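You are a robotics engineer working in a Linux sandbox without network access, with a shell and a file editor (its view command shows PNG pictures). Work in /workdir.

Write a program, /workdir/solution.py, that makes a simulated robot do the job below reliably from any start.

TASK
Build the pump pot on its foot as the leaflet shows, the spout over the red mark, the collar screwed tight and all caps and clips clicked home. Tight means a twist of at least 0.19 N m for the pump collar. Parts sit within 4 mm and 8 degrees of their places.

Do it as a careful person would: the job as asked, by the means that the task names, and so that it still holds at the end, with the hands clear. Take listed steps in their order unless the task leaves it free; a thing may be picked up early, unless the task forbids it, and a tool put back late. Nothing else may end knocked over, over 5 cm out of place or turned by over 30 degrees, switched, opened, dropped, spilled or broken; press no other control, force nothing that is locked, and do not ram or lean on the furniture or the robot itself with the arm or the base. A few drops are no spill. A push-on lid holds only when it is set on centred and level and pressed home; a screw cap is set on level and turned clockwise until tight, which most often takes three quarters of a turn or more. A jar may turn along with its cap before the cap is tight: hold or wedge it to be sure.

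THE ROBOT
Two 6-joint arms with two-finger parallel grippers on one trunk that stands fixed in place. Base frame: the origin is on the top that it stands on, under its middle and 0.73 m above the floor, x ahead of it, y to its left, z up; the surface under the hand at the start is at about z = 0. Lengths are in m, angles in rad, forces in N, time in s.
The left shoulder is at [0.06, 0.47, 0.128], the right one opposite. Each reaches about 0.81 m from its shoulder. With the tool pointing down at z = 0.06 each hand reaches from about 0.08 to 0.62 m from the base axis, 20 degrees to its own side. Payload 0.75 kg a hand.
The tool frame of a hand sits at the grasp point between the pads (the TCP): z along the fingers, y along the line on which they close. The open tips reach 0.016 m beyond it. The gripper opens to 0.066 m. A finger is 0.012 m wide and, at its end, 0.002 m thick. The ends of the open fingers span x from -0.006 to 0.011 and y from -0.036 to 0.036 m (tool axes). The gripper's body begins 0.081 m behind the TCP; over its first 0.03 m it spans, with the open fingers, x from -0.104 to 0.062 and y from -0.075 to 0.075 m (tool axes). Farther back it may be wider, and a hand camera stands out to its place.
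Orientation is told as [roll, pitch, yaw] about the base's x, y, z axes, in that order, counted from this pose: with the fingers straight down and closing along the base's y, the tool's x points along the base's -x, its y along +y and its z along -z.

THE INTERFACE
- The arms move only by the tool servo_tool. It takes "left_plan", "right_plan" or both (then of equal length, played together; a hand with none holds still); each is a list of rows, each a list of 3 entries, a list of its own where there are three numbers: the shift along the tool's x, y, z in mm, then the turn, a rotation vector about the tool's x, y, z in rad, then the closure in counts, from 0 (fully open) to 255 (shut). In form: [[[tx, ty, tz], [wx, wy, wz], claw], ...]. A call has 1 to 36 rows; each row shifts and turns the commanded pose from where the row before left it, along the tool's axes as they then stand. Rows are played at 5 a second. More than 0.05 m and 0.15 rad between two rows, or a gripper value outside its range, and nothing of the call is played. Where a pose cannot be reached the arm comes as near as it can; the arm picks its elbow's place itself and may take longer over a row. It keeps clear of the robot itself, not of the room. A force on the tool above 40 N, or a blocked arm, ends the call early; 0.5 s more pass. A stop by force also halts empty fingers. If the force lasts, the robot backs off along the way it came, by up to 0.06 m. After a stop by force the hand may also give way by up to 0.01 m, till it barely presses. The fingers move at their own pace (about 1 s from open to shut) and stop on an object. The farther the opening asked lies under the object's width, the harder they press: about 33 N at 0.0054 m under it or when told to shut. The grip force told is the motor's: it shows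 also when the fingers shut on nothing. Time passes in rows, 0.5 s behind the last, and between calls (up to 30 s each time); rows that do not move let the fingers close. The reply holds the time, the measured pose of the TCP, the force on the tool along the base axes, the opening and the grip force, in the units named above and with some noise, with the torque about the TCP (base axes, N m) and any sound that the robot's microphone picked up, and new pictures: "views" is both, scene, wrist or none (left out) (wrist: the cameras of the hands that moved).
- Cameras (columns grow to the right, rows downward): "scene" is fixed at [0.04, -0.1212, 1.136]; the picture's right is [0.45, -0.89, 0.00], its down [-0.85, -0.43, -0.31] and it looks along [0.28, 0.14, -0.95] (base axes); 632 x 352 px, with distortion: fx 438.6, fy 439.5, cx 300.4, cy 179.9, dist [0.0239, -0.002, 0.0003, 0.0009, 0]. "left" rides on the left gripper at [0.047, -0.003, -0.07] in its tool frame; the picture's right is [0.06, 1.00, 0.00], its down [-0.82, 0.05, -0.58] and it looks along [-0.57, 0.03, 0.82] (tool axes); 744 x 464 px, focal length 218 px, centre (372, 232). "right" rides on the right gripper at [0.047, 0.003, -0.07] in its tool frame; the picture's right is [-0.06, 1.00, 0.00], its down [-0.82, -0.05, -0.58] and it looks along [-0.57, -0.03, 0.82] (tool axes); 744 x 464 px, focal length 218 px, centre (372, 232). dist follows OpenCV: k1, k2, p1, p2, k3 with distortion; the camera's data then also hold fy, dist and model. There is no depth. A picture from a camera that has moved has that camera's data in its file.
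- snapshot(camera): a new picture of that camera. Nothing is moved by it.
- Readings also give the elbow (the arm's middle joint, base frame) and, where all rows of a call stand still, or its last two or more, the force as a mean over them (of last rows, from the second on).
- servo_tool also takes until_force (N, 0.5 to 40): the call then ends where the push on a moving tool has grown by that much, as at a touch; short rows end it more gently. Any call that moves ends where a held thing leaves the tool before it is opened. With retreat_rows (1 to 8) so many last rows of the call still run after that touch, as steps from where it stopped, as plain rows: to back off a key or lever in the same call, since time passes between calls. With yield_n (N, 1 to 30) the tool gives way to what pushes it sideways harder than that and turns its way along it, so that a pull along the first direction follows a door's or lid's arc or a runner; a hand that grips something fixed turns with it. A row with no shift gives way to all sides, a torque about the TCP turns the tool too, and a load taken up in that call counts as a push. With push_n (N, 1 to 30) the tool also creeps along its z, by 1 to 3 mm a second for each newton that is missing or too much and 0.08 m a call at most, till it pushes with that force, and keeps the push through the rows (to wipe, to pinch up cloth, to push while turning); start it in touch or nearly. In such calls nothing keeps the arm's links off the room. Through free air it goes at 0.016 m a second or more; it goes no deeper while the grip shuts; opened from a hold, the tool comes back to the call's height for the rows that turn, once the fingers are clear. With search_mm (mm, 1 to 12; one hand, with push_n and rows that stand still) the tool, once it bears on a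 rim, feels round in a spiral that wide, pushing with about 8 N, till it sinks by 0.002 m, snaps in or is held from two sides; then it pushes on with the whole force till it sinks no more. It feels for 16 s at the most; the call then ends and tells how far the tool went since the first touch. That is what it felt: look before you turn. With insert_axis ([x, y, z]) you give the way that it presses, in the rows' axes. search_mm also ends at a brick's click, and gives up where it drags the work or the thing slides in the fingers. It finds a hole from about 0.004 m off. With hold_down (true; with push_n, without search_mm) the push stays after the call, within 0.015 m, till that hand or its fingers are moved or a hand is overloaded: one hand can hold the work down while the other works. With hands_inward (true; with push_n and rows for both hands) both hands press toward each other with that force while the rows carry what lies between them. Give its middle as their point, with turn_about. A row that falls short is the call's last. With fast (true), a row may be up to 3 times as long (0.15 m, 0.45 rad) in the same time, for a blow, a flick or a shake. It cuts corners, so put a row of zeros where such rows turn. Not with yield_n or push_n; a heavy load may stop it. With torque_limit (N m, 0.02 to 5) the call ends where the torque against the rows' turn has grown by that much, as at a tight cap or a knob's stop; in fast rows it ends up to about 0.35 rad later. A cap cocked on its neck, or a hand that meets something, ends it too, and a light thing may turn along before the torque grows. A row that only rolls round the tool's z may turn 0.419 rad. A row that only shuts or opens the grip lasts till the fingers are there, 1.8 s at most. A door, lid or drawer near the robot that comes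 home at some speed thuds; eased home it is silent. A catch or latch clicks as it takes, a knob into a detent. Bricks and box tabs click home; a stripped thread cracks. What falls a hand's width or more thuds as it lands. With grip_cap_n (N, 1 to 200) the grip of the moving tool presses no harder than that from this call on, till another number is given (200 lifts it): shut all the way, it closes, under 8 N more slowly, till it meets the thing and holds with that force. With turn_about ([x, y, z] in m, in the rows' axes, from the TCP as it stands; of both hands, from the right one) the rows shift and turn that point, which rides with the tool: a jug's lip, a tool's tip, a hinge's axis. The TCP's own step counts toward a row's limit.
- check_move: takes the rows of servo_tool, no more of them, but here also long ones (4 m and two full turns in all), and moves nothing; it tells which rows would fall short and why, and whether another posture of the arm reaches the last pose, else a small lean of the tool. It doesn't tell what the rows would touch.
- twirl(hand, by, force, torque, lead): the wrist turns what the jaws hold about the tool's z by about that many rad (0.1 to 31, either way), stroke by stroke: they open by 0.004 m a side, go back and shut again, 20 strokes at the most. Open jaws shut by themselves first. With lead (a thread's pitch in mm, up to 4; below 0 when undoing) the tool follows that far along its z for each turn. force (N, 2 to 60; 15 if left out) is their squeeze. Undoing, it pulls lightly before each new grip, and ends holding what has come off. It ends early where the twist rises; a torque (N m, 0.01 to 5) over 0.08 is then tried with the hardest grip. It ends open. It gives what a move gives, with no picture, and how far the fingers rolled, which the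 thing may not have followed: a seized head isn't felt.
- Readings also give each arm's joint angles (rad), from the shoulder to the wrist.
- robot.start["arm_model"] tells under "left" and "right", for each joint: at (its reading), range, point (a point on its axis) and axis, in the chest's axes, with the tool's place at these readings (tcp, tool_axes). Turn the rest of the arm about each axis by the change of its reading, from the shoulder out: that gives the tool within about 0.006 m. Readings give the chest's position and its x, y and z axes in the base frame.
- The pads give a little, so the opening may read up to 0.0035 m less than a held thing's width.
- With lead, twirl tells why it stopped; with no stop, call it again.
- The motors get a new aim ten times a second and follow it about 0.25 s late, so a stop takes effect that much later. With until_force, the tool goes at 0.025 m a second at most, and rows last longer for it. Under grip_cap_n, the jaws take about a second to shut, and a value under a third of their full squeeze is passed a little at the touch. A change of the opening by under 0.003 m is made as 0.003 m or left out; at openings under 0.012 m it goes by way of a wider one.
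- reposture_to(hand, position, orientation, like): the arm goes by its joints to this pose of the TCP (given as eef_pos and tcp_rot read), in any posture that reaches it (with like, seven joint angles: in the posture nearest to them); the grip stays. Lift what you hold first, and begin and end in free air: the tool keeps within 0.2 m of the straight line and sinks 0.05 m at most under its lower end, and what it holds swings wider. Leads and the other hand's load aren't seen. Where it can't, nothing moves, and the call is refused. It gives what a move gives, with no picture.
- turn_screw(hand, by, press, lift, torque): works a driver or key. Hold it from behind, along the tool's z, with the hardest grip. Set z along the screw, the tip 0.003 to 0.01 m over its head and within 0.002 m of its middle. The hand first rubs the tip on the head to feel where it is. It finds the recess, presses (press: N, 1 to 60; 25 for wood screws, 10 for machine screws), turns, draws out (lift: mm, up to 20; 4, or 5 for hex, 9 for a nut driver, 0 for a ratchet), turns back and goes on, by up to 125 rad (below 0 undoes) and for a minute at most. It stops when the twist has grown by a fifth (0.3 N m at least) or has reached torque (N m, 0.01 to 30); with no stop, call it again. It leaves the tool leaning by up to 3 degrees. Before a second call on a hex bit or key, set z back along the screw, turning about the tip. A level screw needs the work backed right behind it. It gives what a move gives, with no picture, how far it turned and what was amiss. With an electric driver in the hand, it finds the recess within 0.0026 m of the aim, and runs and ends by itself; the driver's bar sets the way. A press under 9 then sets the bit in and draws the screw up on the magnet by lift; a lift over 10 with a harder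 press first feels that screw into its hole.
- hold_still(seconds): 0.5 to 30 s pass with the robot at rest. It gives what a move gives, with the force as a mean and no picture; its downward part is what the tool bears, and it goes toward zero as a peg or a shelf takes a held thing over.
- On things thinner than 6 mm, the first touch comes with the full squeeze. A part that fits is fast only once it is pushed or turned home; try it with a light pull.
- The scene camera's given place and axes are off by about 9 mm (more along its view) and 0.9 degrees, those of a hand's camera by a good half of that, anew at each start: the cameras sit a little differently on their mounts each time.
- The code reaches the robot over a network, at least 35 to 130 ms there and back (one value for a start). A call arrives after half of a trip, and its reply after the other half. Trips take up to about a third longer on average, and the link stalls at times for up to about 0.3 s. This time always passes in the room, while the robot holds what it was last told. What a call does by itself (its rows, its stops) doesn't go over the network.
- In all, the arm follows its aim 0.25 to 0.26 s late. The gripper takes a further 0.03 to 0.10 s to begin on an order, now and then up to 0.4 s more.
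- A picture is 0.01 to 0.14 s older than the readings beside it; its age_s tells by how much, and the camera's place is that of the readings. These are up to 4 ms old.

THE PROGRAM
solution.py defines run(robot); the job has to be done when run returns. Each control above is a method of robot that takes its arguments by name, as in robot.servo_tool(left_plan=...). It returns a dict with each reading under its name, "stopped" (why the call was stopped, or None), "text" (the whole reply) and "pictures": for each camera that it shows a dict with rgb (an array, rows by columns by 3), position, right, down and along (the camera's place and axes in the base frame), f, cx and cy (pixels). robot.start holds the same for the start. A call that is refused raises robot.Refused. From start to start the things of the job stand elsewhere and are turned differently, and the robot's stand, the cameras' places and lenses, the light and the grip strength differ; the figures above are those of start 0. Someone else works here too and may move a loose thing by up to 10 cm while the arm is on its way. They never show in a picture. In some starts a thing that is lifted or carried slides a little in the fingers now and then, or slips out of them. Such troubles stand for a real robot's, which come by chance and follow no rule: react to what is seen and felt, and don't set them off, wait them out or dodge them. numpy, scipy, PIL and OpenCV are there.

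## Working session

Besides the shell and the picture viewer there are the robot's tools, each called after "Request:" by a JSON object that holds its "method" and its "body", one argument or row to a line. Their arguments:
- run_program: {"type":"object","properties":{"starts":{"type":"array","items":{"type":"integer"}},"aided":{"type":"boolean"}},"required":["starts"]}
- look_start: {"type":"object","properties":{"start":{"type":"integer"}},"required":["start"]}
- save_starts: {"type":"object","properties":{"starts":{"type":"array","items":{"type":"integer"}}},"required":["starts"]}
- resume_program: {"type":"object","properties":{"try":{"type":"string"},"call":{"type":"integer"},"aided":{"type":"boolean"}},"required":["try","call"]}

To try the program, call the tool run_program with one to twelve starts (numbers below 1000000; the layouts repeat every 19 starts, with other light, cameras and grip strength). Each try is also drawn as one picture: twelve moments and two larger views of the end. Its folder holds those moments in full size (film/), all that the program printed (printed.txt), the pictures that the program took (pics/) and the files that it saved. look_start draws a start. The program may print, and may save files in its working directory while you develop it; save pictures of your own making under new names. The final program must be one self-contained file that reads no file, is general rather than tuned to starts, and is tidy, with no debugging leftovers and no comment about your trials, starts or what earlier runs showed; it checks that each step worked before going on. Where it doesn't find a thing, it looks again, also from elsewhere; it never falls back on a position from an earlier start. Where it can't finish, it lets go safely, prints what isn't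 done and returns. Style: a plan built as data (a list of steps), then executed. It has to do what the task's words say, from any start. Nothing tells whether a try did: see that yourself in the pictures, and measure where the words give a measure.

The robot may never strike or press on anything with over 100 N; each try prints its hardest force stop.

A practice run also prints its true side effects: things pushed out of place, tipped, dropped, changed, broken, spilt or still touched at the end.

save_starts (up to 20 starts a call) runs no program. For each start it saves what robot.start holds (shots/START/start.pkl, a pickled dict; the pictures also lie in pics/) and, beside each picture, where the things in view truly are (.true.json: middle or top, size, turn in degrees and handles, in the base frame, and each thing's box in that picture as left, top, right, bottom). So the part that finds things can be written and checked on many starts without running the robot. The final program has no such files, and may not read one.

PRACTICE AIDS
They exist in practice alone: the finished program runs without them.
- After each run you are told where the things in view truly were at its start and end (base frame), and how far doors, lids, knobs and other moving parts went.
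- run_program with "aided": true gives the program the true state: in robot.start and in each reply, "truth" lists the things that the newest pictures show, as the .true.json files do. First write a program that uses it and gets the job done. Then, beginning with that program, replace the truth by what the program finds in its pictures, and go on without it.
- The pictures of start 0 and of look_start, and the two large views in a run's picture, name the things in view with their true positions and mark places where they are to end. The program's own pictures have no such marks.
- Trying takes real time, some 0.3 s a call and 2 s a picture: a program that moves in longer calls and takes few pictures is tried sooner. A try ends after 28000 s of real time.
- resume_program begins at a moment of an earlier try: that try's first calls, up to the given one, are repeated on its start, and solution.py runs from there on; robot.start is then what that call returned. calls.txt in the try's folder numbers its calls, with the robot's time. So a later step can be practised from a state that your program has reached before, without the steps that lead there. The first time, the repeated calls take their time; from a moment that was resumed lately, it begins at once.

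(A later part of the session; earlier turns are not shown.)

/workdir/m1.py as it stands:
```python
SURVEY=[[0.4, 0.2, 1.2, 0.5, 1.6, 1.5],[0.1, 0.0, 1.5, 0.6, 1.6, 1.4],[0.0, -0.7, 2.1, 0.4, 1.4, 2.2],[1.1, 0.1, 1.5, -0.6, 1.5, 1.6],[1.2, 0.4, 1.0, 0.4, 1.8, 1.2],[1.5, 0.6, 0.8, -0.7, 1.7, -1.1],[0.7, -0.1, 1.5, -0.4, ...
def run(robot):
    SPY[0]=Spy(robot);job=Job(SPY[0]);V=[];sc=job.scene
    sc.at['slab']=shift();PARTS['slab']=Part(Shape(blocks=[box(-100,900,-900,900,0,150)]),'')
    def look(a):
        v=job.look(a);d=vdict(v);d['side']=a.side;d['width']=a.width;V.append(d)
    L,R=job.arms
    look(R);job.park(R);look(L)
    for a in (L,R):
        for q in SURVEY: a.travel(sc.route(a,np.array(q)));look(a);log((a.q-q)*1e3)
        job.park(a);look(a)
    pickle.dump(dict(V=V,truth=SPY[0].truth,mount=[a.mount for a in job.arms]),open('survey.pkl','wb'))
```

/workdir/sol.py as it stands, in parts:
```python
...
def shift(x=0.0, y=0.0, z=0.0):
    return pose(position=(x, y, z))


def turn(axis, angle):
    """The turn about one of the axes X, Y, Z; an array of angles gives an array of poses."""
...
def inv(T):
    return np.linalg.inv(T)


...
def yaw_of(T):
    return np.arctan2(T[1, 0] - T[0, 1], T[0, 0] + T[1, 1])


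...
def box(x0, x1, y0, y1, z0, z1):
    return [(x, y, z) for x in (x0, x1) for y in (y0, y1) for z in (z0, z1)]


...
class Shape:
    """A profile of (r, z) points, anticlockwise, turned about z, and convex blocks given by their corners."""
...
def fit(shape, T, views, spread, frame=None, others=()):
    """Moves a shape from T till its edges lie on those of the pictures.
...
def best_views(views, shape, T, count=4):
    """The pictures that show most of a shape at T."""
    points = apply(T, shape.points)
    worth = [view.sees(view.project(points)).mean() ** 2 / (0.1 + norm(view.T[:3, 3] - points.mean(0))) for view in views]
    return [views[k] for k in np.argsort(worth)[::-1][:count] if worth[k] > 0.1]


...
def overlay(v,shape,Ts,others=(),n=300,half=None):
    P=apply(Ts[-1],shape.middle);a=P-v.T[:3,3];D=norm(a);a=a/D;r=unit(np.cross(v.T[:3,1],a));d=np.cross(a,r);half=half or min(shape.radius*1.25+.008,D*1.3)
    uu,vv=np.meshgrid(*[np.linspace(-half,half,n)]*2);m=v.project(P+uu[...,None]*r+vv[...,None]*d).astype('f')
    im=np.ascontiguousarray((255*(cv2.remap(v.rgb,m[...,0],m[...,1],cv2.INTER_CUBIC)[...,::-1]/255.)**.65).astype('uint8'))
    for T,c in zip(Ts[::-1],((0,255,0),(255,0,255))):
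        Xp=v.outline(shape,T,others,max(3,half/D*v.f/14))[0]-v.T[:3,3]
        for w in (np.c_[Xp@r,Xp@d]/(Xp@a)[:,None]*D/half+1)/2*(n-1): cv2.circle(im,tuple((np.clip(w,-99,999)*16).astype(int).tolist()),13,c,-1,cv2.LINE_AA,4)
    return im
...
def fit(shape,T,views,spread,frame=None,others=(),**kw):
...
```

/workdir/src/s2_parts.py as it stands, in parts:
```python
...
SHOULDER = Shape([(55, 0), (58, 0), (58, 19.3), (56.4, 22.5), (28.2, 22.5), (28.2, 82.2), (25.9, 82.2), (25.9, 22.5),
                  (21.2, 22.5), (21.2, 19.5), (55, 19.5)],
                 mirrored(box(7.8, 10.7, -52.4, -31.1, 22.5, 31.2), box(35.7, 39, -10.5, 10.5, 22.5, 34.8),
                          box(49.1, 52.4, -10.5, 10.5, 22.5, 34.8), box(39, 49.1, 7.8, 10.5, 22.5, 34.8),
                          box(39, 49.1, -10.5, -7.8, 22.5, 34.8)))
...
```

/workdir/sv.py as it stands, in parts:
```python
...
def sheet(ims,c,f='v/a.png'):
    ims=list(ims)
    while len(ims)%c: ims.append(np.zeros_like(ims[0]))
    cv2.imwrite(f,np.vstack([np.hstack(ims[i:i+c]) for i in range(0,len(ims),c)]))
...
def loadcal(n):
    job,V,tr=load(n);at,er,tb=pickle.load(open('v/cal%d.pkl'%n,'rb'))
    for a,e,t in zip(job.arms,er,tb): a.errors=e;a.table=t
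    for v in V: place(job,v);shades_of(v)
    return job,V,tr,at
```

```bash
cd /workdir && cat > t2.py <<'E'
from sv import *
ims=[];MK=Shape(blocks=SHOULDER.blocks and [b*1000 for b in SHOULDER.blocks]);CL=Shape(blocks=[b*1000 for b in SHOULDER.blocks[:2]]);BODY=Shape(SHOULDER.profile*1000)
for n in range(19):
    job,V,tr,at0=loadcal(n);T=shift(*at0['shoulder'][:2,3])@turn(Z,np.radians(tr['shoulder']['yaw']));W=best_views(V,SHOULDER,T,6)
    t0=time.time();R=[fit(MK,T@turn(Z,a),W,[1e-4,1e-4,.1,3e-4,3e-4,3e-4],T,[(BODY,T)]) for a in np.arange(24)*np.pi/12]
    m=np.array([r.match for r in R]);y=np.degrees([yaw_of(inv(T)@r.T) for r in R]);b=R[m.argmax()].T
    c=[fit(CL,b@turn(Z,a),W,[1e-4,1e-4,.01,3e-4,3e-4,3e-4],T,[(BODY,T)]).match for a in (0,np.pi)]
    print(n,'best %.1f %.2f'%(y[m.argmax()],m.max()),'opp %.2f'%m[abs(y)>170].max(),'other %.2f'%m[(abs(y)>12)&(abs(y)<168)].max(),'clip %.2f %.2f'%tuple(c),'%.1f'%(time.time()-t0))
    if n in(0,6,10,13): ims+=[overlay(v,CL,[T@shift(z=0)],[(Shape(blocks=[box(-200,200,-200,200,-200,200)]),T)],n=240,half=.1) for v in (W+W)[:6]]
sheet(ims,6)
E
python t2.py
```

```text
0 best 0.3 0.71 opp 0.51 other 0.34 clip 0.74 0.13 2.8
1 best -0.1 0.73 opp 0.61 other 0.39 clip 0.72 0.17 2.8
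2 best 0.1 0.60 opp 0.44 other 0.29 clip 0.62 0.05 3.0
3 best 0.2 0.74 opp 0.55 other 0.37 clip 0.78 0.17 2.9
4 best -0.0 0.68 opp 0.62 other 0.45 clip 0.75 0.23 3.0
5 best -0.1 0.70 opp 0.49 other 0.38 clip 0.74 0.12 2.8
6 best -0.7 0.72 opp 0.64 other 0.46 clip 0.81 0.23 2.9
7 best 0.0 0.61 opp 0.51 other 0.34 clip 0.71 0.13 2.9
8 best -0.0 0.72 opp 0.59 other 0.39 clip 0.74 0.18 2.9
9 best -0.2 0.66 opp 0.50 other 0.34 clip 0.76 0.15 2.9
10 best -0.7 0.57 opp 0.44 other 0.30 clip 0.57 0.12 2.9
11 best -0.3 0.71 opp 0.55 other 0.37 clip 0.76 0.15 2.9
12 best 0.7 0.71 opp 0.58 other 0.36 clip 0.71 0.08 3.0
13 best 0.4 0.71 opp 0.54 other 0.35 clip 0.71 0.17 2.8
14 best -0.2 0.74 opp 0.59 other 0.38 clip 0.79 0.17 2.9
15 best -0.4 0.69 opp 0.55 other 0.35 clip 0.69 0.17 3.1
16 best 0.8 0.78 opp 0.67 other 0.43 clip 0.82 0.22 3.1
17 best 0.1 0.76 opp 0.63 other 0.42 clip 0.74 0.23 3.0
18 best -0.6 0.76 opp 0.60 other 0.42 clip 0.80 0.07 2.9
```

View /workdir/v/a.png

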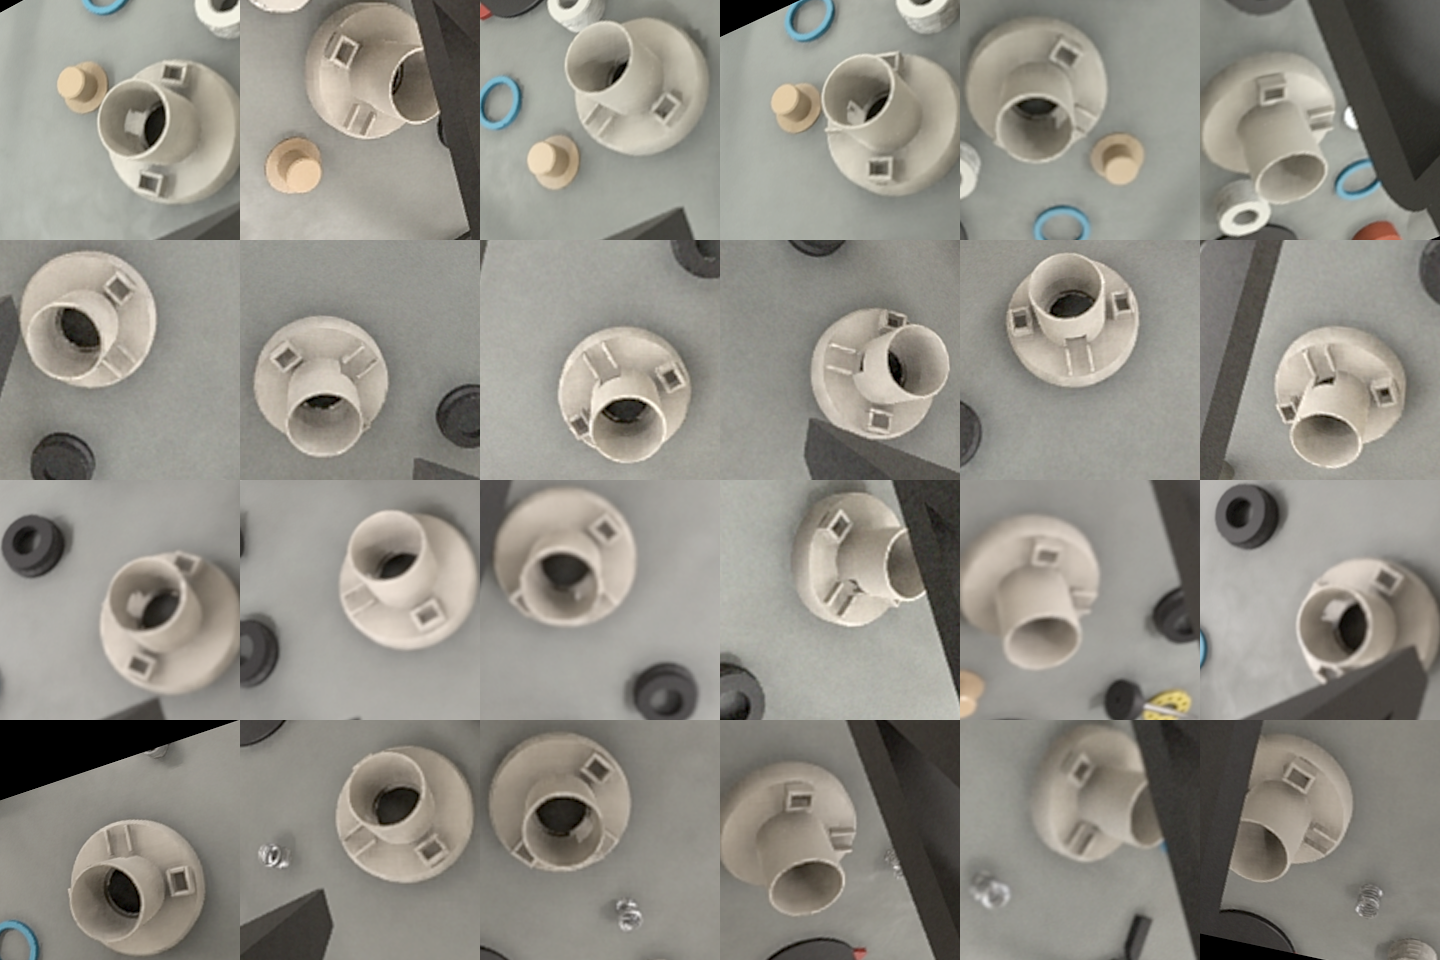

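```bash
cd /workdir; for n in 1 3 6; do echo $n; grep "\[" runs/028_start$n/log.txt | grep -v ">>" | cut -d']' -f2 | paste - - - | cut -c1-170; done
```

```text
1
 [-3.1 -4.7 12.   6.1  1.4 -7. 	 [-6.3  1.7  0.3  6.7  7.5 -6.8	 [-25.  -19.7   2.6  17.5   2.  -18.8
 [ 3.8 -1.7  4.4 -2.  -2.1  7.1	 [  7.1  13.2 -14.6 -16.6   7.7   9.2	 [  8.    9.9  -1.2 -11.9  -7.8   7. 
 [ -5.7 -12.9   4.5   3.4  -9.1  -1.7	 [-13.9 -17.3   2.   13.5 -15.   -5.7	 [-2.5  7.7 -2.4 10.4  2.1 -6.6
 [-5.4 -1.1  5.1  6.3  2.3 -5.7	 [-10.4   4.1   3.8  11.7  -0.2 -12.7	 [-22.2  -9.3  -0.6  17.3   1.5 -21.2
 [11.3 -5.1  2.3 -7.3 -1.2 10.2	 [ 13.4   2.1   5.4 -19.8  -5.5   4.3	 [  9.7   8.   -7.8 -13.8  -2.4   7.2
 [  0.2 -15.5  14.    3.4 -11.1   4.5	 [-11.3 -11.1  -1.7  15.5 -13.7  -2.3	 [ -9.3   7.2  -1.6  10.5   0.7 -10.2
3
 [-7.   8.3 -3.2 13.6  3.7 -7.7	 [ -7.5  -2.1   5.   13.1  -1.7 -11.5	 [-24.7 -13.7   4.1  21.7   7.1 -25.9
 [  9.3  -5.2   7.5 -10.5  -1.6  13.9	 [  8.6  -4.9   7.5 -15.   -6.1   5.6	 [  5.9  14.3 -17.6  -5.6   5.4   2. 
 [ -6.3  -7.   -0.4   5.5 -10.   -1.6	 [ -6.7 -11.9  -1.6  11.2  -9.5  -4.4	 [ -7.5   8.7   2.1  12.9   0.  -10.7
 [-3.   0.1  4.4  2.7  4.8  0.8	 [-4.6  0.2  1.3 11.3 -5.7 -7.1	 [-30.9 -21.3   7.7  18.8   6.8 -27.4
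 [12.2  0.1  0.2 -8.4  1.5 13.5	 [ 10.2   4.4  -4.7 -16.8  -0.8  16. 	 [  6.9  12.3 -10.2 -11.1   0.4   3.5
 [ -2.7 -17.6   9.6   5.9 -10.7  -0.2	 [ -9.2 -22.6  -1.1  12.7 -10.5  -6.3	 [ -7.1   3.8   5.2  13.8  -1.8 -12.7
6
 [ 1.1 -1.4  3.8 -2.9  4.6 -0.3	 [-3.4 -0.  -0.4  7.1 -3.6 -5.8	 [ -6.5 -17.9   5.1   9.7  -3.6  -9.6
 [ 8.4  6.4 -5.2 -7.4 12.   4.3	 [  6.9   4.2   8.3 -18.   -7.8   4.5	 [ 0.   9.7 -4.5 -5.1  0.9 -2. 
 [-4.9 -5.3 -7.4  3.2  1.3 -2.9	 [ -0.3 -17.8   0.9   6.8  -3.8   5.8	 [-5.1 -2.4  7.   8.5  4.7 -7.6
 [-6.3 -1.6  3.9  6.8  8.2 -9.1	 [-3.4  5.6 -0.   6.2 -2.3 -5. 	 [-28.9 -12.3   0.1  18.3   8.8 -20.2
 [11.9 -6.5  1.3 -3.7 -1.5 14.2	 [  8.    4.   -0.2 -18.2  -6.5  10.1	 [  8.2   8.3  -8.1 -11.4   1.1   6.3
 [  2.3 -10.3   4.6   8.   -1.1   7.3	 [-15.5 -11.9   6.8  10.2 -21.7  -4.6	 [-11.5   8.6   1.8  11.1  -0.7 -14.8
```

```bash
cd /workdir && wc -l src/*.py sv.py t.py m1.py && cat src/s1_geom.py
```

```text
   88 src/dbg.py
  205 src/s1_geom.py
  110 src/s2_parts.py
  171 src/s3_see.py
  197 src/s4_arm.py
  218 src/s5_plan.py
  162 src/s6_survey.py
  216 src/s7_job.py
   38 sv.py
   20 t.py
   12 m1.py
 1437 total
"""Builds the pump pot on its foot, in the order of the leaflet.

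The arms first look over the table; the parts that they see also calibrate the arms and their cameras.
Then the steps of PLAN are carried out: each part is found, taken, measured in the hand, set in its place
and checked there. Poses are 4 x 4 matrices in the base frame; lengths are in m, those of shapes in mm.
"""
from copy import copy
from dataclasses import dataclass

import cv2
import numpy as np
from scipy.optimize import least_squares
from scipy.spatial import ConvexHull
from scipy.spatial.transform import Rotation

UP = np.array([0.0, 0.0, 1.0])
X, Y, Z = 0, 1, 2
RANDOM = np.random.default_rng(0)


class Trouble(Exception):
    """Something did not go as meant."""


# ---------------------------------------------------------------- geometry

def norm(v):
    return np.sqrt((v * v).sum(-1))


def unit(v):
    return v / np.maximum(norm(v), 1e-12)[..., None]


def pose(rotation=np.eye(3), position=(0, 0, 0)):
    T = np.eye(4)
    T[:3, :3], T[:3, 3] = rotation, position
    return T


def shift(x=0.0, y=0.0, z=0.0):
    return pose(position=(x, y, z))


def turn(axis, angle):
    """The turn about one of the axes X, Y, Z; an array of angles gives an array of poses."""
    i, j = (axis + 1) % 3, (axis + 2) % 3
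    T = np.zeros(np.shape(angle) + (4, 4))
    T[..., axis, axis] = T[..., 3, 3] = 1
    T[..., i, i] = T[..., j, j] = np.cos(angle)
    T[..., j, i] = np.sin(angle)
    T[..., i, j] = -T[..., j, i]
    return T


def inv(T):
    return np.linalg.inv(T)


def apply(T, points):
    return points @ T[:3, :3].T + T[:3, 3]


def twist(x):
    """The pose of a rotation vector and a shift, given as six numbers."""
    return pose(Rotation.from_rotvec(x[:3]).as_matrix(), x[3:])


def untwist(T):
    return np.r_[Rotation.from_matrix(T[:3, :3]).as_rotvec(), T[:3, 3]]


def tilt_of(T):
    return np.arccos(np.clip(T[2, 2], -1, 1))


def yaw_of(T):
    return np.arctan2(T[1, 0] - T[0, 1], T[0, 0] + T[1, 1])


def wrap(angle):
    return (angle + np.pi) % (2 * np.pi) - np.pi


# ---------------------------------------------------------------- shapes

def box(x0, x1, y0, y1, z0, z1):
    return [(x, y, z) for x in (x0, x1) for y in (y0, y1) for z in (z0, z1)]


def prism(outline, half_width):
    return [(x, y, z) for x in (-half_width, half_width) for y, z in outline]


class Shape:
    """A profile of (r, z) points, anticlockwise, turned about z, and convex blocks given by their corners."""

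    def __init__(self, profile=(), blocks=()):
        self.profile = np.array(profile, float).reshape(-1, 2) / 1000
        self.sides = np.roll(self.profile, -1, 0) - self.profile
        self.normals = unit(self.sides[:, ::-1] * [1, -1])
        self.blocks = [np.array(corners, float) / 1000 for corners in blocks]
        self.planes, self.lines = [], []
        for corners in self.blocks:
            hull = ConvexHull(corners)
            self.planes.append(np.unique(hull.equations.round(6), axis=0))
            for face, neighbours in enumerate(hull.neighbors):
                for k, other in enumerate(neighbours):
                    n0, n1 = hull.equations[[face, other], :3]
                    if other > face and n0 @ n1 < 0.99:
                        self.lines.append((*corners[np.delete(hull.simplices[face], k)], n0, n1))
        self.points = np.vstack(self.blocks + [self.wire(0.022)])
        ring = turn(Z, np.arange(16) * np.pi / 8)[:, :3, :3]
        self.pieces = [np.linspace(b[:, None], b, 6).reshape(-1, 3) for b in self.blocks]
        self.pieces += [(ring @ [[r0, r1], [0, 0], [z0, z1]]).swapaxes(1, 2).reshape(-1, 3) for (r0, z0), (r1, z1)
                                     in zip(self.profile, self.profile + self.sides) if z1 > z0]
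        self.low, self.high = self.points.min(0), self.points.max(0)
        self.middle = (self.low + self.high) / 2
        self.radius = norm(self.points - self.middle).max()

    def wire(self, step):
        """Points spread over the turned surface and along the edges of the blocks."""
        points = [np.linspace(a, b, int(norm(b - a) / step) + 2) for a, b, _, _ in self.lines]
        for start, side in zip(self.profile, self.sides):
            for r, z in np.linspace(start, start + side, int(norm(side) / step) + 1, endpoint=False):
                angles = np.linspace(0, 2 * np.pi, 4 * int(1.6 * r / step + 1.6), endpoint=False)
                points.append(np.c_[r * np.cos(angles), r * np.sin(angles), z + 0 * angles])
        return np.vstack(points)

    def distance(self, points):
        """How far the points lie outside the shape."""
        nearest = np.full(len(points), np.inf)
        if len(self.profile):
            r = np.hypot(points[:, :1], points[:, 1:2]) - self.profile[:, 0]
            z = points[:, 2:] - self.profile[:, 1]
            dr, dz = self.sides.T
            along = np.clip((r * dr + z * dz) / (dr * dr + dz * dz), 0, 1)
            crossed = ((z < 0) != (z < dz)) & ((r * dz < z * dr) == (dz > 0))
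            nearest = np.hypot(r - along * dr, z - along * dz).min(1) * (1 - 2 * (crossed.sum(1) % 2))
        for planes in self.planes:
            beyond = points @ planes[:, :3].T + planes[:, 3]
            nearest = np.minimum(nearest, beyond.max(1))
        return nearest

    def hides(self, eye, points):
        """Which of the points the shape hides from the eye."""
        rays = points - eye
        hidden = np.zeros(len(points), bool)
        if len(self.profile):
            a, b = self.normals.T
            c = (self.normals * self.profile).sum(1) - b * eye[2]
            e = b * rays[:, 2:]
            square = a * a * (rays[:, :2] ** 2).sum(1)[:, None] - e * e
            square = np.where(abs(square) < 1e-16, 1e-16, square)
            linear = a * a * (rays[:, :2] @ eye[:2])[:, None] + c * e
            root = linear ** 2 - square * (a * a * (eye[:2] @ eye[:2]) - c * c)
            for sign in (-1, 1):
                t = (sign * np.sqrt(np.maximum(root, 0)) - linear) / square
                r = np.hypot(eye[0] + t * rays[:, :1], eye[1] + t * rays[:, 1:2]) - self.profile[:, 0]
                z = eye[2] + t * rays[:, 2:] - self.profile[:, 1]
                along = (r * self.sides[:, 0] + z * self.sides[:, 1]) / (self.sides ** 2).sum(1)
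                on_side = (root > -1e-16) & (along >= 0) & (along <= 1) & (abs(r * a + z * b) < 1e-5)
                hidden |= (on_side & (t > 0) & (t < 1)).any(1)
        for planes in self.planes:
            slope = rays @ planes[:, :3].T
            t = -(planes[:, :3] @ eye + planes[:, 3]) / np.where(abs(slope) < 1e-12, 1e-12, slope)
            hidden |= np.where(slope < 0, t, 0).max(1, initial=0) < np.where(slope >= 0, t, 1).min(1, initial=1)
        return hidden

    def edges(self, eye, step):
        """Points on the edges that the eye sees, their tangents and normals, and which lie on the outline."""
        found = []

        def add(points, *vectors):
            found.append([points] + [np.broadcast_to(v, points.shape) for v in vectors])

        def shares(length):
            count = int(length / step + 0.6)
            return (np.arange(count)[:, None] + 0.5) / max(count, 1)

        away, bearing = np.hypot(eye[0], eye[1]), np.arctan2(eye[1], eye[0])
        for i, (r, z) in enumerate(self.profile):
            n0, n1, side = self.normals[i - 1], self.normals[i], self.sides[i]
            if r > 0:
                angles = bearing + np.linspace(0, 2 * np.pi, int(2 * np.pi * r / step) + 6, endpoint=False)
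                out = np.c_[np.cos(angles), np.sin(angles), 0 * angles]
                add(out * r + UP * z, out[:, [1, 0, 2]] * [-1, 1, 0], out * n0[0] + UP * n0[1],
                    out * n1[0] + UP * n1[1])
            grazing = n1[0] * r - n1[1] * (eye[2] - z)
            if abs(grazing) < abs(n1[0]) * away and r + side[0] / 2 > 0:
                line = self.profile[i] + shares(norm(side)) * side
                for sign in (-1, 1):
                    angle = bearing + sign * np.arccos(grazing / n1[0] / away)
                    out = np.array([np.cos(angle), np.sin(angle), 0])
                    normal, lean = out * n1[0] + UP * n1[1], unit(eye - out * r - UP * z) * 0.3
                    add(line[:, :1] * out + line[:, 1:] * UP, unit(out * side[0] + UP * side[1]),
                        normal + lean, normal - lean)
        for a, b, n0, n1 in self.lines:
            add(a + shares(norm(b - a)) * (b - a), unit(b - a), n0, n1)
        points, tangents, n0, n1 = (np.concatenate(column) for column in zip(*found))
        facing0, facing1 = ((n * (eye - points)).sum(1) > 0 for n in (n0, n1))
        normals, outline = unit(n0 + n1), facing0 != facing1
        keep = outline | (facing0 & ((n0 * n1).sum(1) < 0.85))
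        keep[keep] = ~self.hides(eye, points[keep] + normals[keep] * 2e-4)
        return points[keep], tangents[keep], normals[keep], outline[keep]
```

```bash
cd /workdir && cat src/s2_parts.py
```

```text
# ---------------------------------------------------------------- the parts

PAD = np.array([0.003, 0.0, 0.012])     # the point of the tool, just behind the fingertips, that a pinch is made at
FULL_OPEN = 0.0659


@dataclass
class Part:
    """A thing on the table. It stands on z = 0 of its own frame as it will stand in the pot."""
    shape: Shape
    colour: str
    pinches: tuple = ()     # (pose in the part with y along the closing line, width, pitches about that line)
    spins: int = 24         # in how many directions about its z it can be pinched
    keyed: bool = False     # whether its turn about z matters in the pot
    dent: float = 1.0       # how far under its width the fingers are shut; little for what is soft
    rests: tuple = (np.eye(4),)     # the poses in which it can lie on the table
    cues: tuple = ()        # what it is looked for by, besides its colour
    flip: np.ndarray = None         # the turn, end for end, after which it is the same

    def __post_init__(self):
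        spun = turn(Z, np.arange(self.spins) * 2 * np.pi / self.spins)
        kinds = [(at, width, pitch) for at, width, pitches in self.pinches for pitch in np.radians(pitches)]
        self.grasps = np.array([spun @ at @ turn(Y, np.pi + pitch) @ shift(*-PAD) for at, _, pitch in kinds])
        self.widths = np.array([width for _, width, _ in kinds])
        self.pitches = np.array([pitch for _, _, pitch in kinds])


def across(z, diameter, most=45):
    return [(shift(z=z / 1000), diameter / 1000, range(-most, most + 1, 15))]


def by_wall(z, radius, most=45):
    return [(shift(0, side * radius / 1000, z / 1000), 0.003, range(-most, most + 1, 15)) for side in (-1, 1)]


def hoop(inner, outer, height):
    return [(inner, 0), (outer - 0.7, 0), (outer, 0.9), (outer, height - 1), (outer - 0.8, height), (inner, height)]


def lying(height, lean, along):
    """The pose of a part whose z leans by so many degrees, with the point so far along it at that height."""
    return shift(z=height / 1000) @ turn(Y, np.radians(lean)) @ shift(z=-along / 1000)


def mirrored(*blocks):
    return [[(side * x, y, z) for x, y, z in block] for block in blocks for side in (-1, 1)]


FOOT = Shape([(0, 0), (60, 0), (60, 6.5), (59.2, 7.6), (12, 7.6), (12, 13), (10.5, 14.5), (4.9, 14.5), (4.9, 29.7),
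              (3.5, 31.5), (0, 31.5)], [[(x, y, z) for x, y in ((-11, -58), (11, -58), (0, -72)) for z in (0, 8)]])
PAN = Shape([(5.5, 0), (57.3, 0), (58, 1), (58, 27), (57.3, 28), (56, 28), (54.7, 26.5), (54.7, 4), (5.5, 4)])
LINER = Shape([(0, 0), (20.9, 0), (32.6, 8.4), (40.9, 17.6), (43.8, 29.4), (43.8, 86), (40.9, 98.6), (33.8, 108.6),
               (21, 113.4), (21, 133.7), (17.1, 133.7), (17.1, 108.6), (0, 108.6)])
SHOULDER = Shape([(55, 0), (58, 0), (58, 19.3), (56.4, 22.5), (28.2, 22.5), (28.2, 82.2), (25.9, 82.2), (25.9, 22.5),
                  (21.2, 22.5), (21.2, 19.5), (55, 19.5)],
                 mirrored(box(7.8, 10.7, -52.4, -31.1, 22.5, 31.2), box(35.7, 39, -10.5, 10.5, 22.5, 34.8),
                          box(49.1, 52.4, -10.5, 10.5, 22.5, 34.8), box(39, 49.1, 7.8, 10.5, 22.5, 34.8),
                          box(39, 49.1, -10.5, -7.8, 22.5, 34.8)))
RISER = Shape([(0, 0), (4, 0), (4, 104.7), (12.7, 104.7), (16, 108.1), (16, 119.1), (23.3, 119.1), (23.3, 132.2),
               (22.4, 133), (0, 133)])
SPOUT = Shape(blocks=[prism([(26.7, 0), (26.7, 18.5), (-12, 18.5), (-26.7, 7.1), (-26.7, 0)], 6.7)])
BELLOWS = Shape([(11.9, 0), (23, 0), (24.5, 1.5), (24.5, 25.5), (23.6, 27.7), (13.4, 27.7), (11.9, 26)])
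PLATE = Shape([(0, 0), (24.7, 0), (24.7, 3.7), (15, 3.7), (15, 26.1), (13.5, 27.7), (0, 27.7)])
COLLAR = Shape([(29, 0), (31.9, 0), (31.9, 8.7), (27.9, 11.2), (27.9, 21.3), (15.6, 21.3), (15.6, 19), (26, 19),
                (29, 9)])
PRESS_CAP = Shape([(0, 0), (20.9, 0), (20.9, 11.4), (18.4, 13.7), (0, 13.7)])
HANDLE = Shape(blocks=mirrored(box(39.4, 48.9, -6.1, 6.1, 0, 115.6))
               + [prism([(-6.1, 115.6), (6.1, 115.6), (6.1, 126), (4.1, 128), (-4.1, 128), (-6.1, 126)], 48.9)])
HOLDER = Shape(blocks=[box(-57.9, 57.9, -19.8, 19.8, 0, 7)]
               + mirrored(box(30.3, 57.9, 8.3, 17.7, 7, 33), box(30.3, 57.9, -17.7, -8.3, 7, 33)))
STAND = Shape([(0, 0), (35.6, 0), (35.6, 7.5), (34.6, 8.5), (11, 8.5), (11, 68.3), (10, 69.3), (6.6, 69.3),
               (4.6, 67.3), (4.6, 8.5), (0, 8.5)])

SHELF = Shape(blocks=[box(0, 12, -224, 224, 124, 136), box(24, 90, -218, -206, 0, 124), box(24, 90, 206, 218, 0, 124)])

SPOUT_PINCHES = [(shift(0, y, 0.0145) @ turn(Z, side * np.pi / 2), 0.0134, range(-45, 46, 15))
                 for y in (0.0, -0.008) for side in (-1, 1)]
SPOUT_PINCHES += [(turn(Z, half) @ shift(0.0038 * np.sin(np.radians(pitch)), 0, 0.0048 + 0.0038 * np.cos(np.radians(pitch))),
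                   0.0534, [pitch]) for half in (0, np.pi) for pitch in (-60, -52, -45, -38, -30, 30, 38, 45, 52, 60)]
SPOUT_PINCHES += [(shift(0, 0.004, 0.0092) @ turn(Y, side * np.pi / 2) @ turn(Z, half * np.pi / 2), 0.0185, range(-45, 46, 15))
                  for side in (-1, 1) for half in (-1, 1)]

PARTS = {
    "foot": Part(FOOT, "black", keyed=True),
    "ball ring": Part(Shape(hoop(12.6, 28, 8)), "yellow", across(6.5, 56, 30)),
    "bottom pan": Part(PAN, "cream", by_wall(14, 56.1, 30)),
    "pivot cap": Part(Shape(hoop(0, 9, 16)), "gold", across(9, 18)),
    "liner seat": Part(Shape([(9.7, 0), (29, 0), (29, 22.8), (9.7, 17.8)]), "orange", across(14, 58), dent=0.0035),
    "glass liner": Part(LINER, "metal", across(121, 42)),
    "steel jacket": Part(Shape([(51.3, 0), (54, 0), (54, 130), (51.3, 130)]), "metal", by_wall(116, 52.7, 60),
                         rests=(np.eye(4), lying(54, 90, 65)), flip=shift(z=0.13) @ turn(X, np.pi), cues=("bright",)),
    "trim band": Part(Shape(hoop(55, 58.3, 16)), "red", by_wall(13.5, 56.6, 15)),
    "neck seal": Part(Shape(hoop(22.4, 27.8, 8)), "blue", by_wall(7.2, 25.1, 15)),
    "shoulder": Part(SHOULDER, "cream", across(66, 56.4), keyed=True),
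    "riser tube": Part(RISER, "black", across(127, 46.6, 90), rests=(lying(13.6, 80.8, 67),), cues=("metal",)),
    "spout": Part(SPOUT, "black", SPOUT_PINCHES, spins=1, keyed=True,
                  rests=(np.eye(4), lying(6.7, 90, 9), lying(6.7, -90, 9))),
    "bellows": Part(BELLOWS, "white", across(23, 49), dent=0.003),
    "spring": Part(Shape(hoop(9, 11, 27)), "metal", across(21, 22)),
    "push plate": Part(PLATE, "tan", across(20, 30)),
    "collar": Part(COLLAR, "black", across(16.5, 60, 30)),
    "press cap": Part(PRESS_CAP, "red", across(7.5, 41.8)),
    "handle": Part(HANDLE, "black", across(121, 12.2, 60), spins=2),
    "handle holder": Part(HOLDER, "wood", spins=2),
    "shelf": Part(SHELF, "wood"),
    "riser stand": Part(STAND, "metal"),
    "tower": Part(SHOULDER, "cream", [(shift(z=0.055), 0.0564, (-90, -80, -70, 70, 80, 90))]),
}
```

```bash
cd /workdir && cat src/s3_see.py
```

```text
# ---------------------------------------------------------------- pictures

def fingertips(width):
    """The front half of the two fingers, in the tool's frame."""
    half = width * 500
    return Shape(blocks=[[(x, side * half, 16) for x in (-2.1, 8.3)]
                         + [(x, side * (half + y), -32) for x in (-16.6, 17.9) for y in (3.4, 21)] for side in (-1, 1)])


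def finger_backs(width):
    half = width * 500
    return Shape(blocks=[[(x, side * (half + y), z) for z, xs, ys in ((-30, (-17, 18), (2.5, 22)),
                                                                      (-52, (-28, 29), (4.5, 29)),
                                                                      (-62, (-28, 29), (5, 29)))
                          for x in xs for y in ys] for side in (-1, 1)])


class View:
    """A picture, the pose T of its camera, and the pixels that the robot itself leaves free."""

    def __init__(self, picture):
        rgb, self.f = picture["rgb"], picture["f"]
        self.centre = np.array([picture["cx"], picture["cy"]]) - 0.5
        if "dist" in picture:
            given, wanted = (np.array([[self.f, 0, self.centre[0]], [0, fy, self.centre[1]], [0, 0, 1]])
                             for fy in (picture["fy"], self.f))
            rgb = cv2.undistort(rgb, given, np.array(picture["dist"]), None, wanted)
        self.rgb = rgb
        axes = np.c_[picture["right"], picture["down"], picture["along"]]
        self.T = self.told = pose(Rotation.from_matrix(axes).as_matrix(), picture["position"])
        self.free = np.zeros(rgb.shape[:2], np.uint8)
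        self.free[4:-4, 4:-4] = 1
        self.own = []       # (shape, pose) of the fingers next to the camera

    def pixels(self, local):
        return local[..., :2] / np.maximum(local[..., 2:], 1e-3) * self.f + self.centre

    def project(self, points):
        return self.pixels(apply(inv(self.T), points))

    def mask(self, points):
        """Takes the convex hull of the points out of the free pixels."""
        local = apply(inv(self.T), points)
        if (local[:, 2] > 0.004).sum() > 2:
            corners = np.clip(self.pixels(local[local[:, 2] > 0.004]), -3e4, 3e4).astype(np.int32)
            cv2.fillConvexPoly(self.free, cv2.convexHull(corners), 0)

    def without(self, things):
        """The same view with the pixels of these things taken out."""
        view = copy(self)
        view.free = np.ones_like(self.free)
        for shape, T in things:
            for piece in shape.pieces:
                view.mask(apply(T, piece))
        view.free = self.free & cv2.erode(view.free, np.ones((5, 5), np.uint8))
        return view

    def pick(self, image, uv):
        rows, columns = self.free.shape
        return image[np.clip(uv[..., 1] + 0.5, 0, rows - 1).astype(int), np.clip(uv[..., 0] + 0.5, 0, columns - 1).astype(int)]

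    def sees(self, uv):
        return self.pick(self.free, uv) > 0

    def outline(self, shape, T, others=(), spacing=3.0):
        """Where the edges of a shape at T show: points in the base frame, their pixels and normals there."""
        M = inv(self.T) @ T
        eye = inv(M)[:3, 3]
        step = spacing * max(norm(eye - shape.middle), 0.06) / self.f
        points, tangents, normals, rim = shape.edges(eye, step)
        local = apply(M, points)
        uv = self.pixels(local)
        keep = (local[:, 2] > 0.01) & self.sees(uv)
        middle = apply(T, shape.middle) - self.T[:3, 3]
        for other, at in list(others) + self.own:
            there = apply(at, other.middle) - self.T[:3, 3]
            nearest = middle * np.clip(there @ middle / (middle @ middle), 0, 1)
            if keep.any() and norm(there - nearest) < other.radius + shape.radius:
                into = inv(at) @ T
                keep[keep] = ~other.hides(apply(into, eye), apply(into, points[keep] + normals[keep] * 5e-4))
        points, tangents, normals, rim, local, uv = (a[keep] for a in (points, tangents, normals, rim, local, uv))
        across_edge = unit(self.pixels(local + tangents @ M[:3, :3].T * 1e-4) - uv)[:, ::-1] * [1, -1]
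        outward = self.pixels(local + normals @ M[:3, :3].T * 1e-4) - uv
        across_edge *= np.where((outward * across_edge).sum(1) < 0, -1, 1)[:, None]
        return apply(T, points), uv, across_edge, rim

    def sample(self, image, uv):
        flat = uv.reshape(len(uv), -1, 2).astype(np.float32)
        values = cv2.remap(image, flat, None, cv2.INTER_CUBIC, borderMode=cv2.BORDER_REPLICATE)
        return values.reshape(uv.shape[:-1] + image.shape[2:])

    def steps(self, uv, normals, reach):
        """The steps in colour along each normal, every half pixel out to the reach: offsets and strengths."""
        d = np.arange(-reach - 1.25, reach + 1.3, 0.5)
        beside = np.array([-1.3, 0, 1.3])[:, None] * (normals[:, ::-1] * [1, -1])[:, None, None]
        colours = self.sample(self.rgb.astype(np.float32),
                              uv[:, None, None] + d[:, None, None] * normals[:, None, None] + beside).mean(2)
        rise = norm(colours[:, 3:] - colours[:, :-3])
        before, here, after = rise[:, :-2], rise[:, 1:-1], rise[:, 2:]
        peak = (here > before) & (here >= after)
        offsets = d[1:-4] + 0.75 + 0.25 * peak * (before - after) / np.minimum(before - 2 * here + after, -1e-6)
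        contrast = here / (6 + 0.1 * colours.mean(2)[:, 2:-3])
        return offsets, peak * contrast ** 2 / (1 + contrast ** 2)

    def gradients(self, points, normals):
        """How many pixels each edge point moves along its normal for a shift of 1 m along each base axis."""
        local = apply(inv(self.T), points)
        slope = np.c_[normals, -(normals * local[:, :2]).sum(1) / local[:, 2]] * self.f / local[:, 2:]
        return slope @ self.T[:3, :3].T


def nearest_steps(offsets, strengths, blur):
    """For every place along each normal: the step that draws an edge there most, and its strength."""
    count = offsets.shape[1]
    best, drawn, strength = np.zeros(offsets.shape), offsets.copy(), np.zeros(offsets.shape)
    for k in range(-min(int(5 * blur), count - 1), min(int(5 * blur), count - 1) + 1):
        here, there = np.s_[:, max(-k, 0):count - max(k, 0)], np.s_[:, max(k, 0):count + min(k, 0)]
        pull = strengths[there] * np.exp(-0.5 * (k / 2 / blur) ** 2)
        wins = pull > best[here]
        for table, value in ((best, pull), (drawn, offsets[there]), (strength, strengths[there])):
            np.copyto(table[here], value, where=wins)
    return drawn, strength


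@dataclass
class Fit:
    T: np.ndarray
    match: float = 0.0      # the share of the edges that the pictures bear out
    count: int = 0          # how many edge points were in view


def fit(shape, T, views, spread, frame=None, others=()):
    """Moves a shape from T till its edges lie on those of the pictures.

    The spread says how far it may be off: three turns and three shifts in the given frame, or in the base's axes
    about its middle. Many guesses are drawn to the edges together, and the best one is kept.
    """
    frame = pose(position=apply(T, shape.middle)) if frame is None else frame
    spread, state, result = np.array(spread, float), np.zeros(6), Fit(T)
    for guesses, scatter, farthest in ((150, 1.0, 36), (40, 0.3, 10), (1, 0.0, 4), (1, 0.0, 3)):
        moved = frame @ twist(state * spread)
        seen = [(view, *view.outline(shape, moved @ inv(frame) @ T, others, 4.5 if guesses > 1 else 3.0)[:3])
                for view in views]
        seen = [entry for entry in seen if len(entry[1]) > 3]
        if not seen:
            return Fit(T)
        slopes = np.vstack([view.gradients(points, normals) for view, points, _, normals in seen]) @ frame[:3, :3]
        levers = (np.vstack([entry[1] for entry in seen]) - moved[:3, 3]) @ frame[:3, :3]
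        J = np.c_[np.cross(levers, slopes), slopes] * spread
        reach = int(np.clip(2.5 * scatter * np.percentile(norm(J), 90) + 3, 3, farthest))
        offsets, strengths = map(np.vstack, zip(*(view.steps(uv, n, reach) for view, _, uv, n in seen)))
        trust = min(1.0, 60 / len(J))
        tried = RANDOM.normal(0, scatter, (guesses, 6))
        tried[0] = 0
        products, rows = (J[:, :, None] * J[:, None]).reshape(-1, 36), np.arange(len(J))
        for blur in (min(reach / 4, 4.0), min(reach / 5, 2.2), 1.2 if guesses > 1 else 0.8):
            drawn, strength = nearest_steps(offsets, strengths, blur)
            for _ in range(3):
                at = tried @ J.T
                column = np.clip(2 * (at + reach) + 0.5, 0, 4 * reach).astype(int)
                miss = drawn[rows, column] - at
                weight = strength[rows, column] * np.exp(-0.5 * (miss / blur) ** 2)
                score = weight.sum(1) * trust - 0.5 * ((state + tried) ** 2).sum(1)
                gain = trust * 2 / blur ** 2
                tried = tried + np.linalg.solve((weight @ products).reshape(-1, 6, 6) * gain + np.eye(6),
                                                ((weight * miss) @ J * gain - state - tried)[..., None])[..., 0]
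        state = state + tried[score.argmax()]
        result = Fit(frame @ twist(state * spread) @ inv(frame) @ T, weight[score.argmax()].mean(), len(J))
    return result
```

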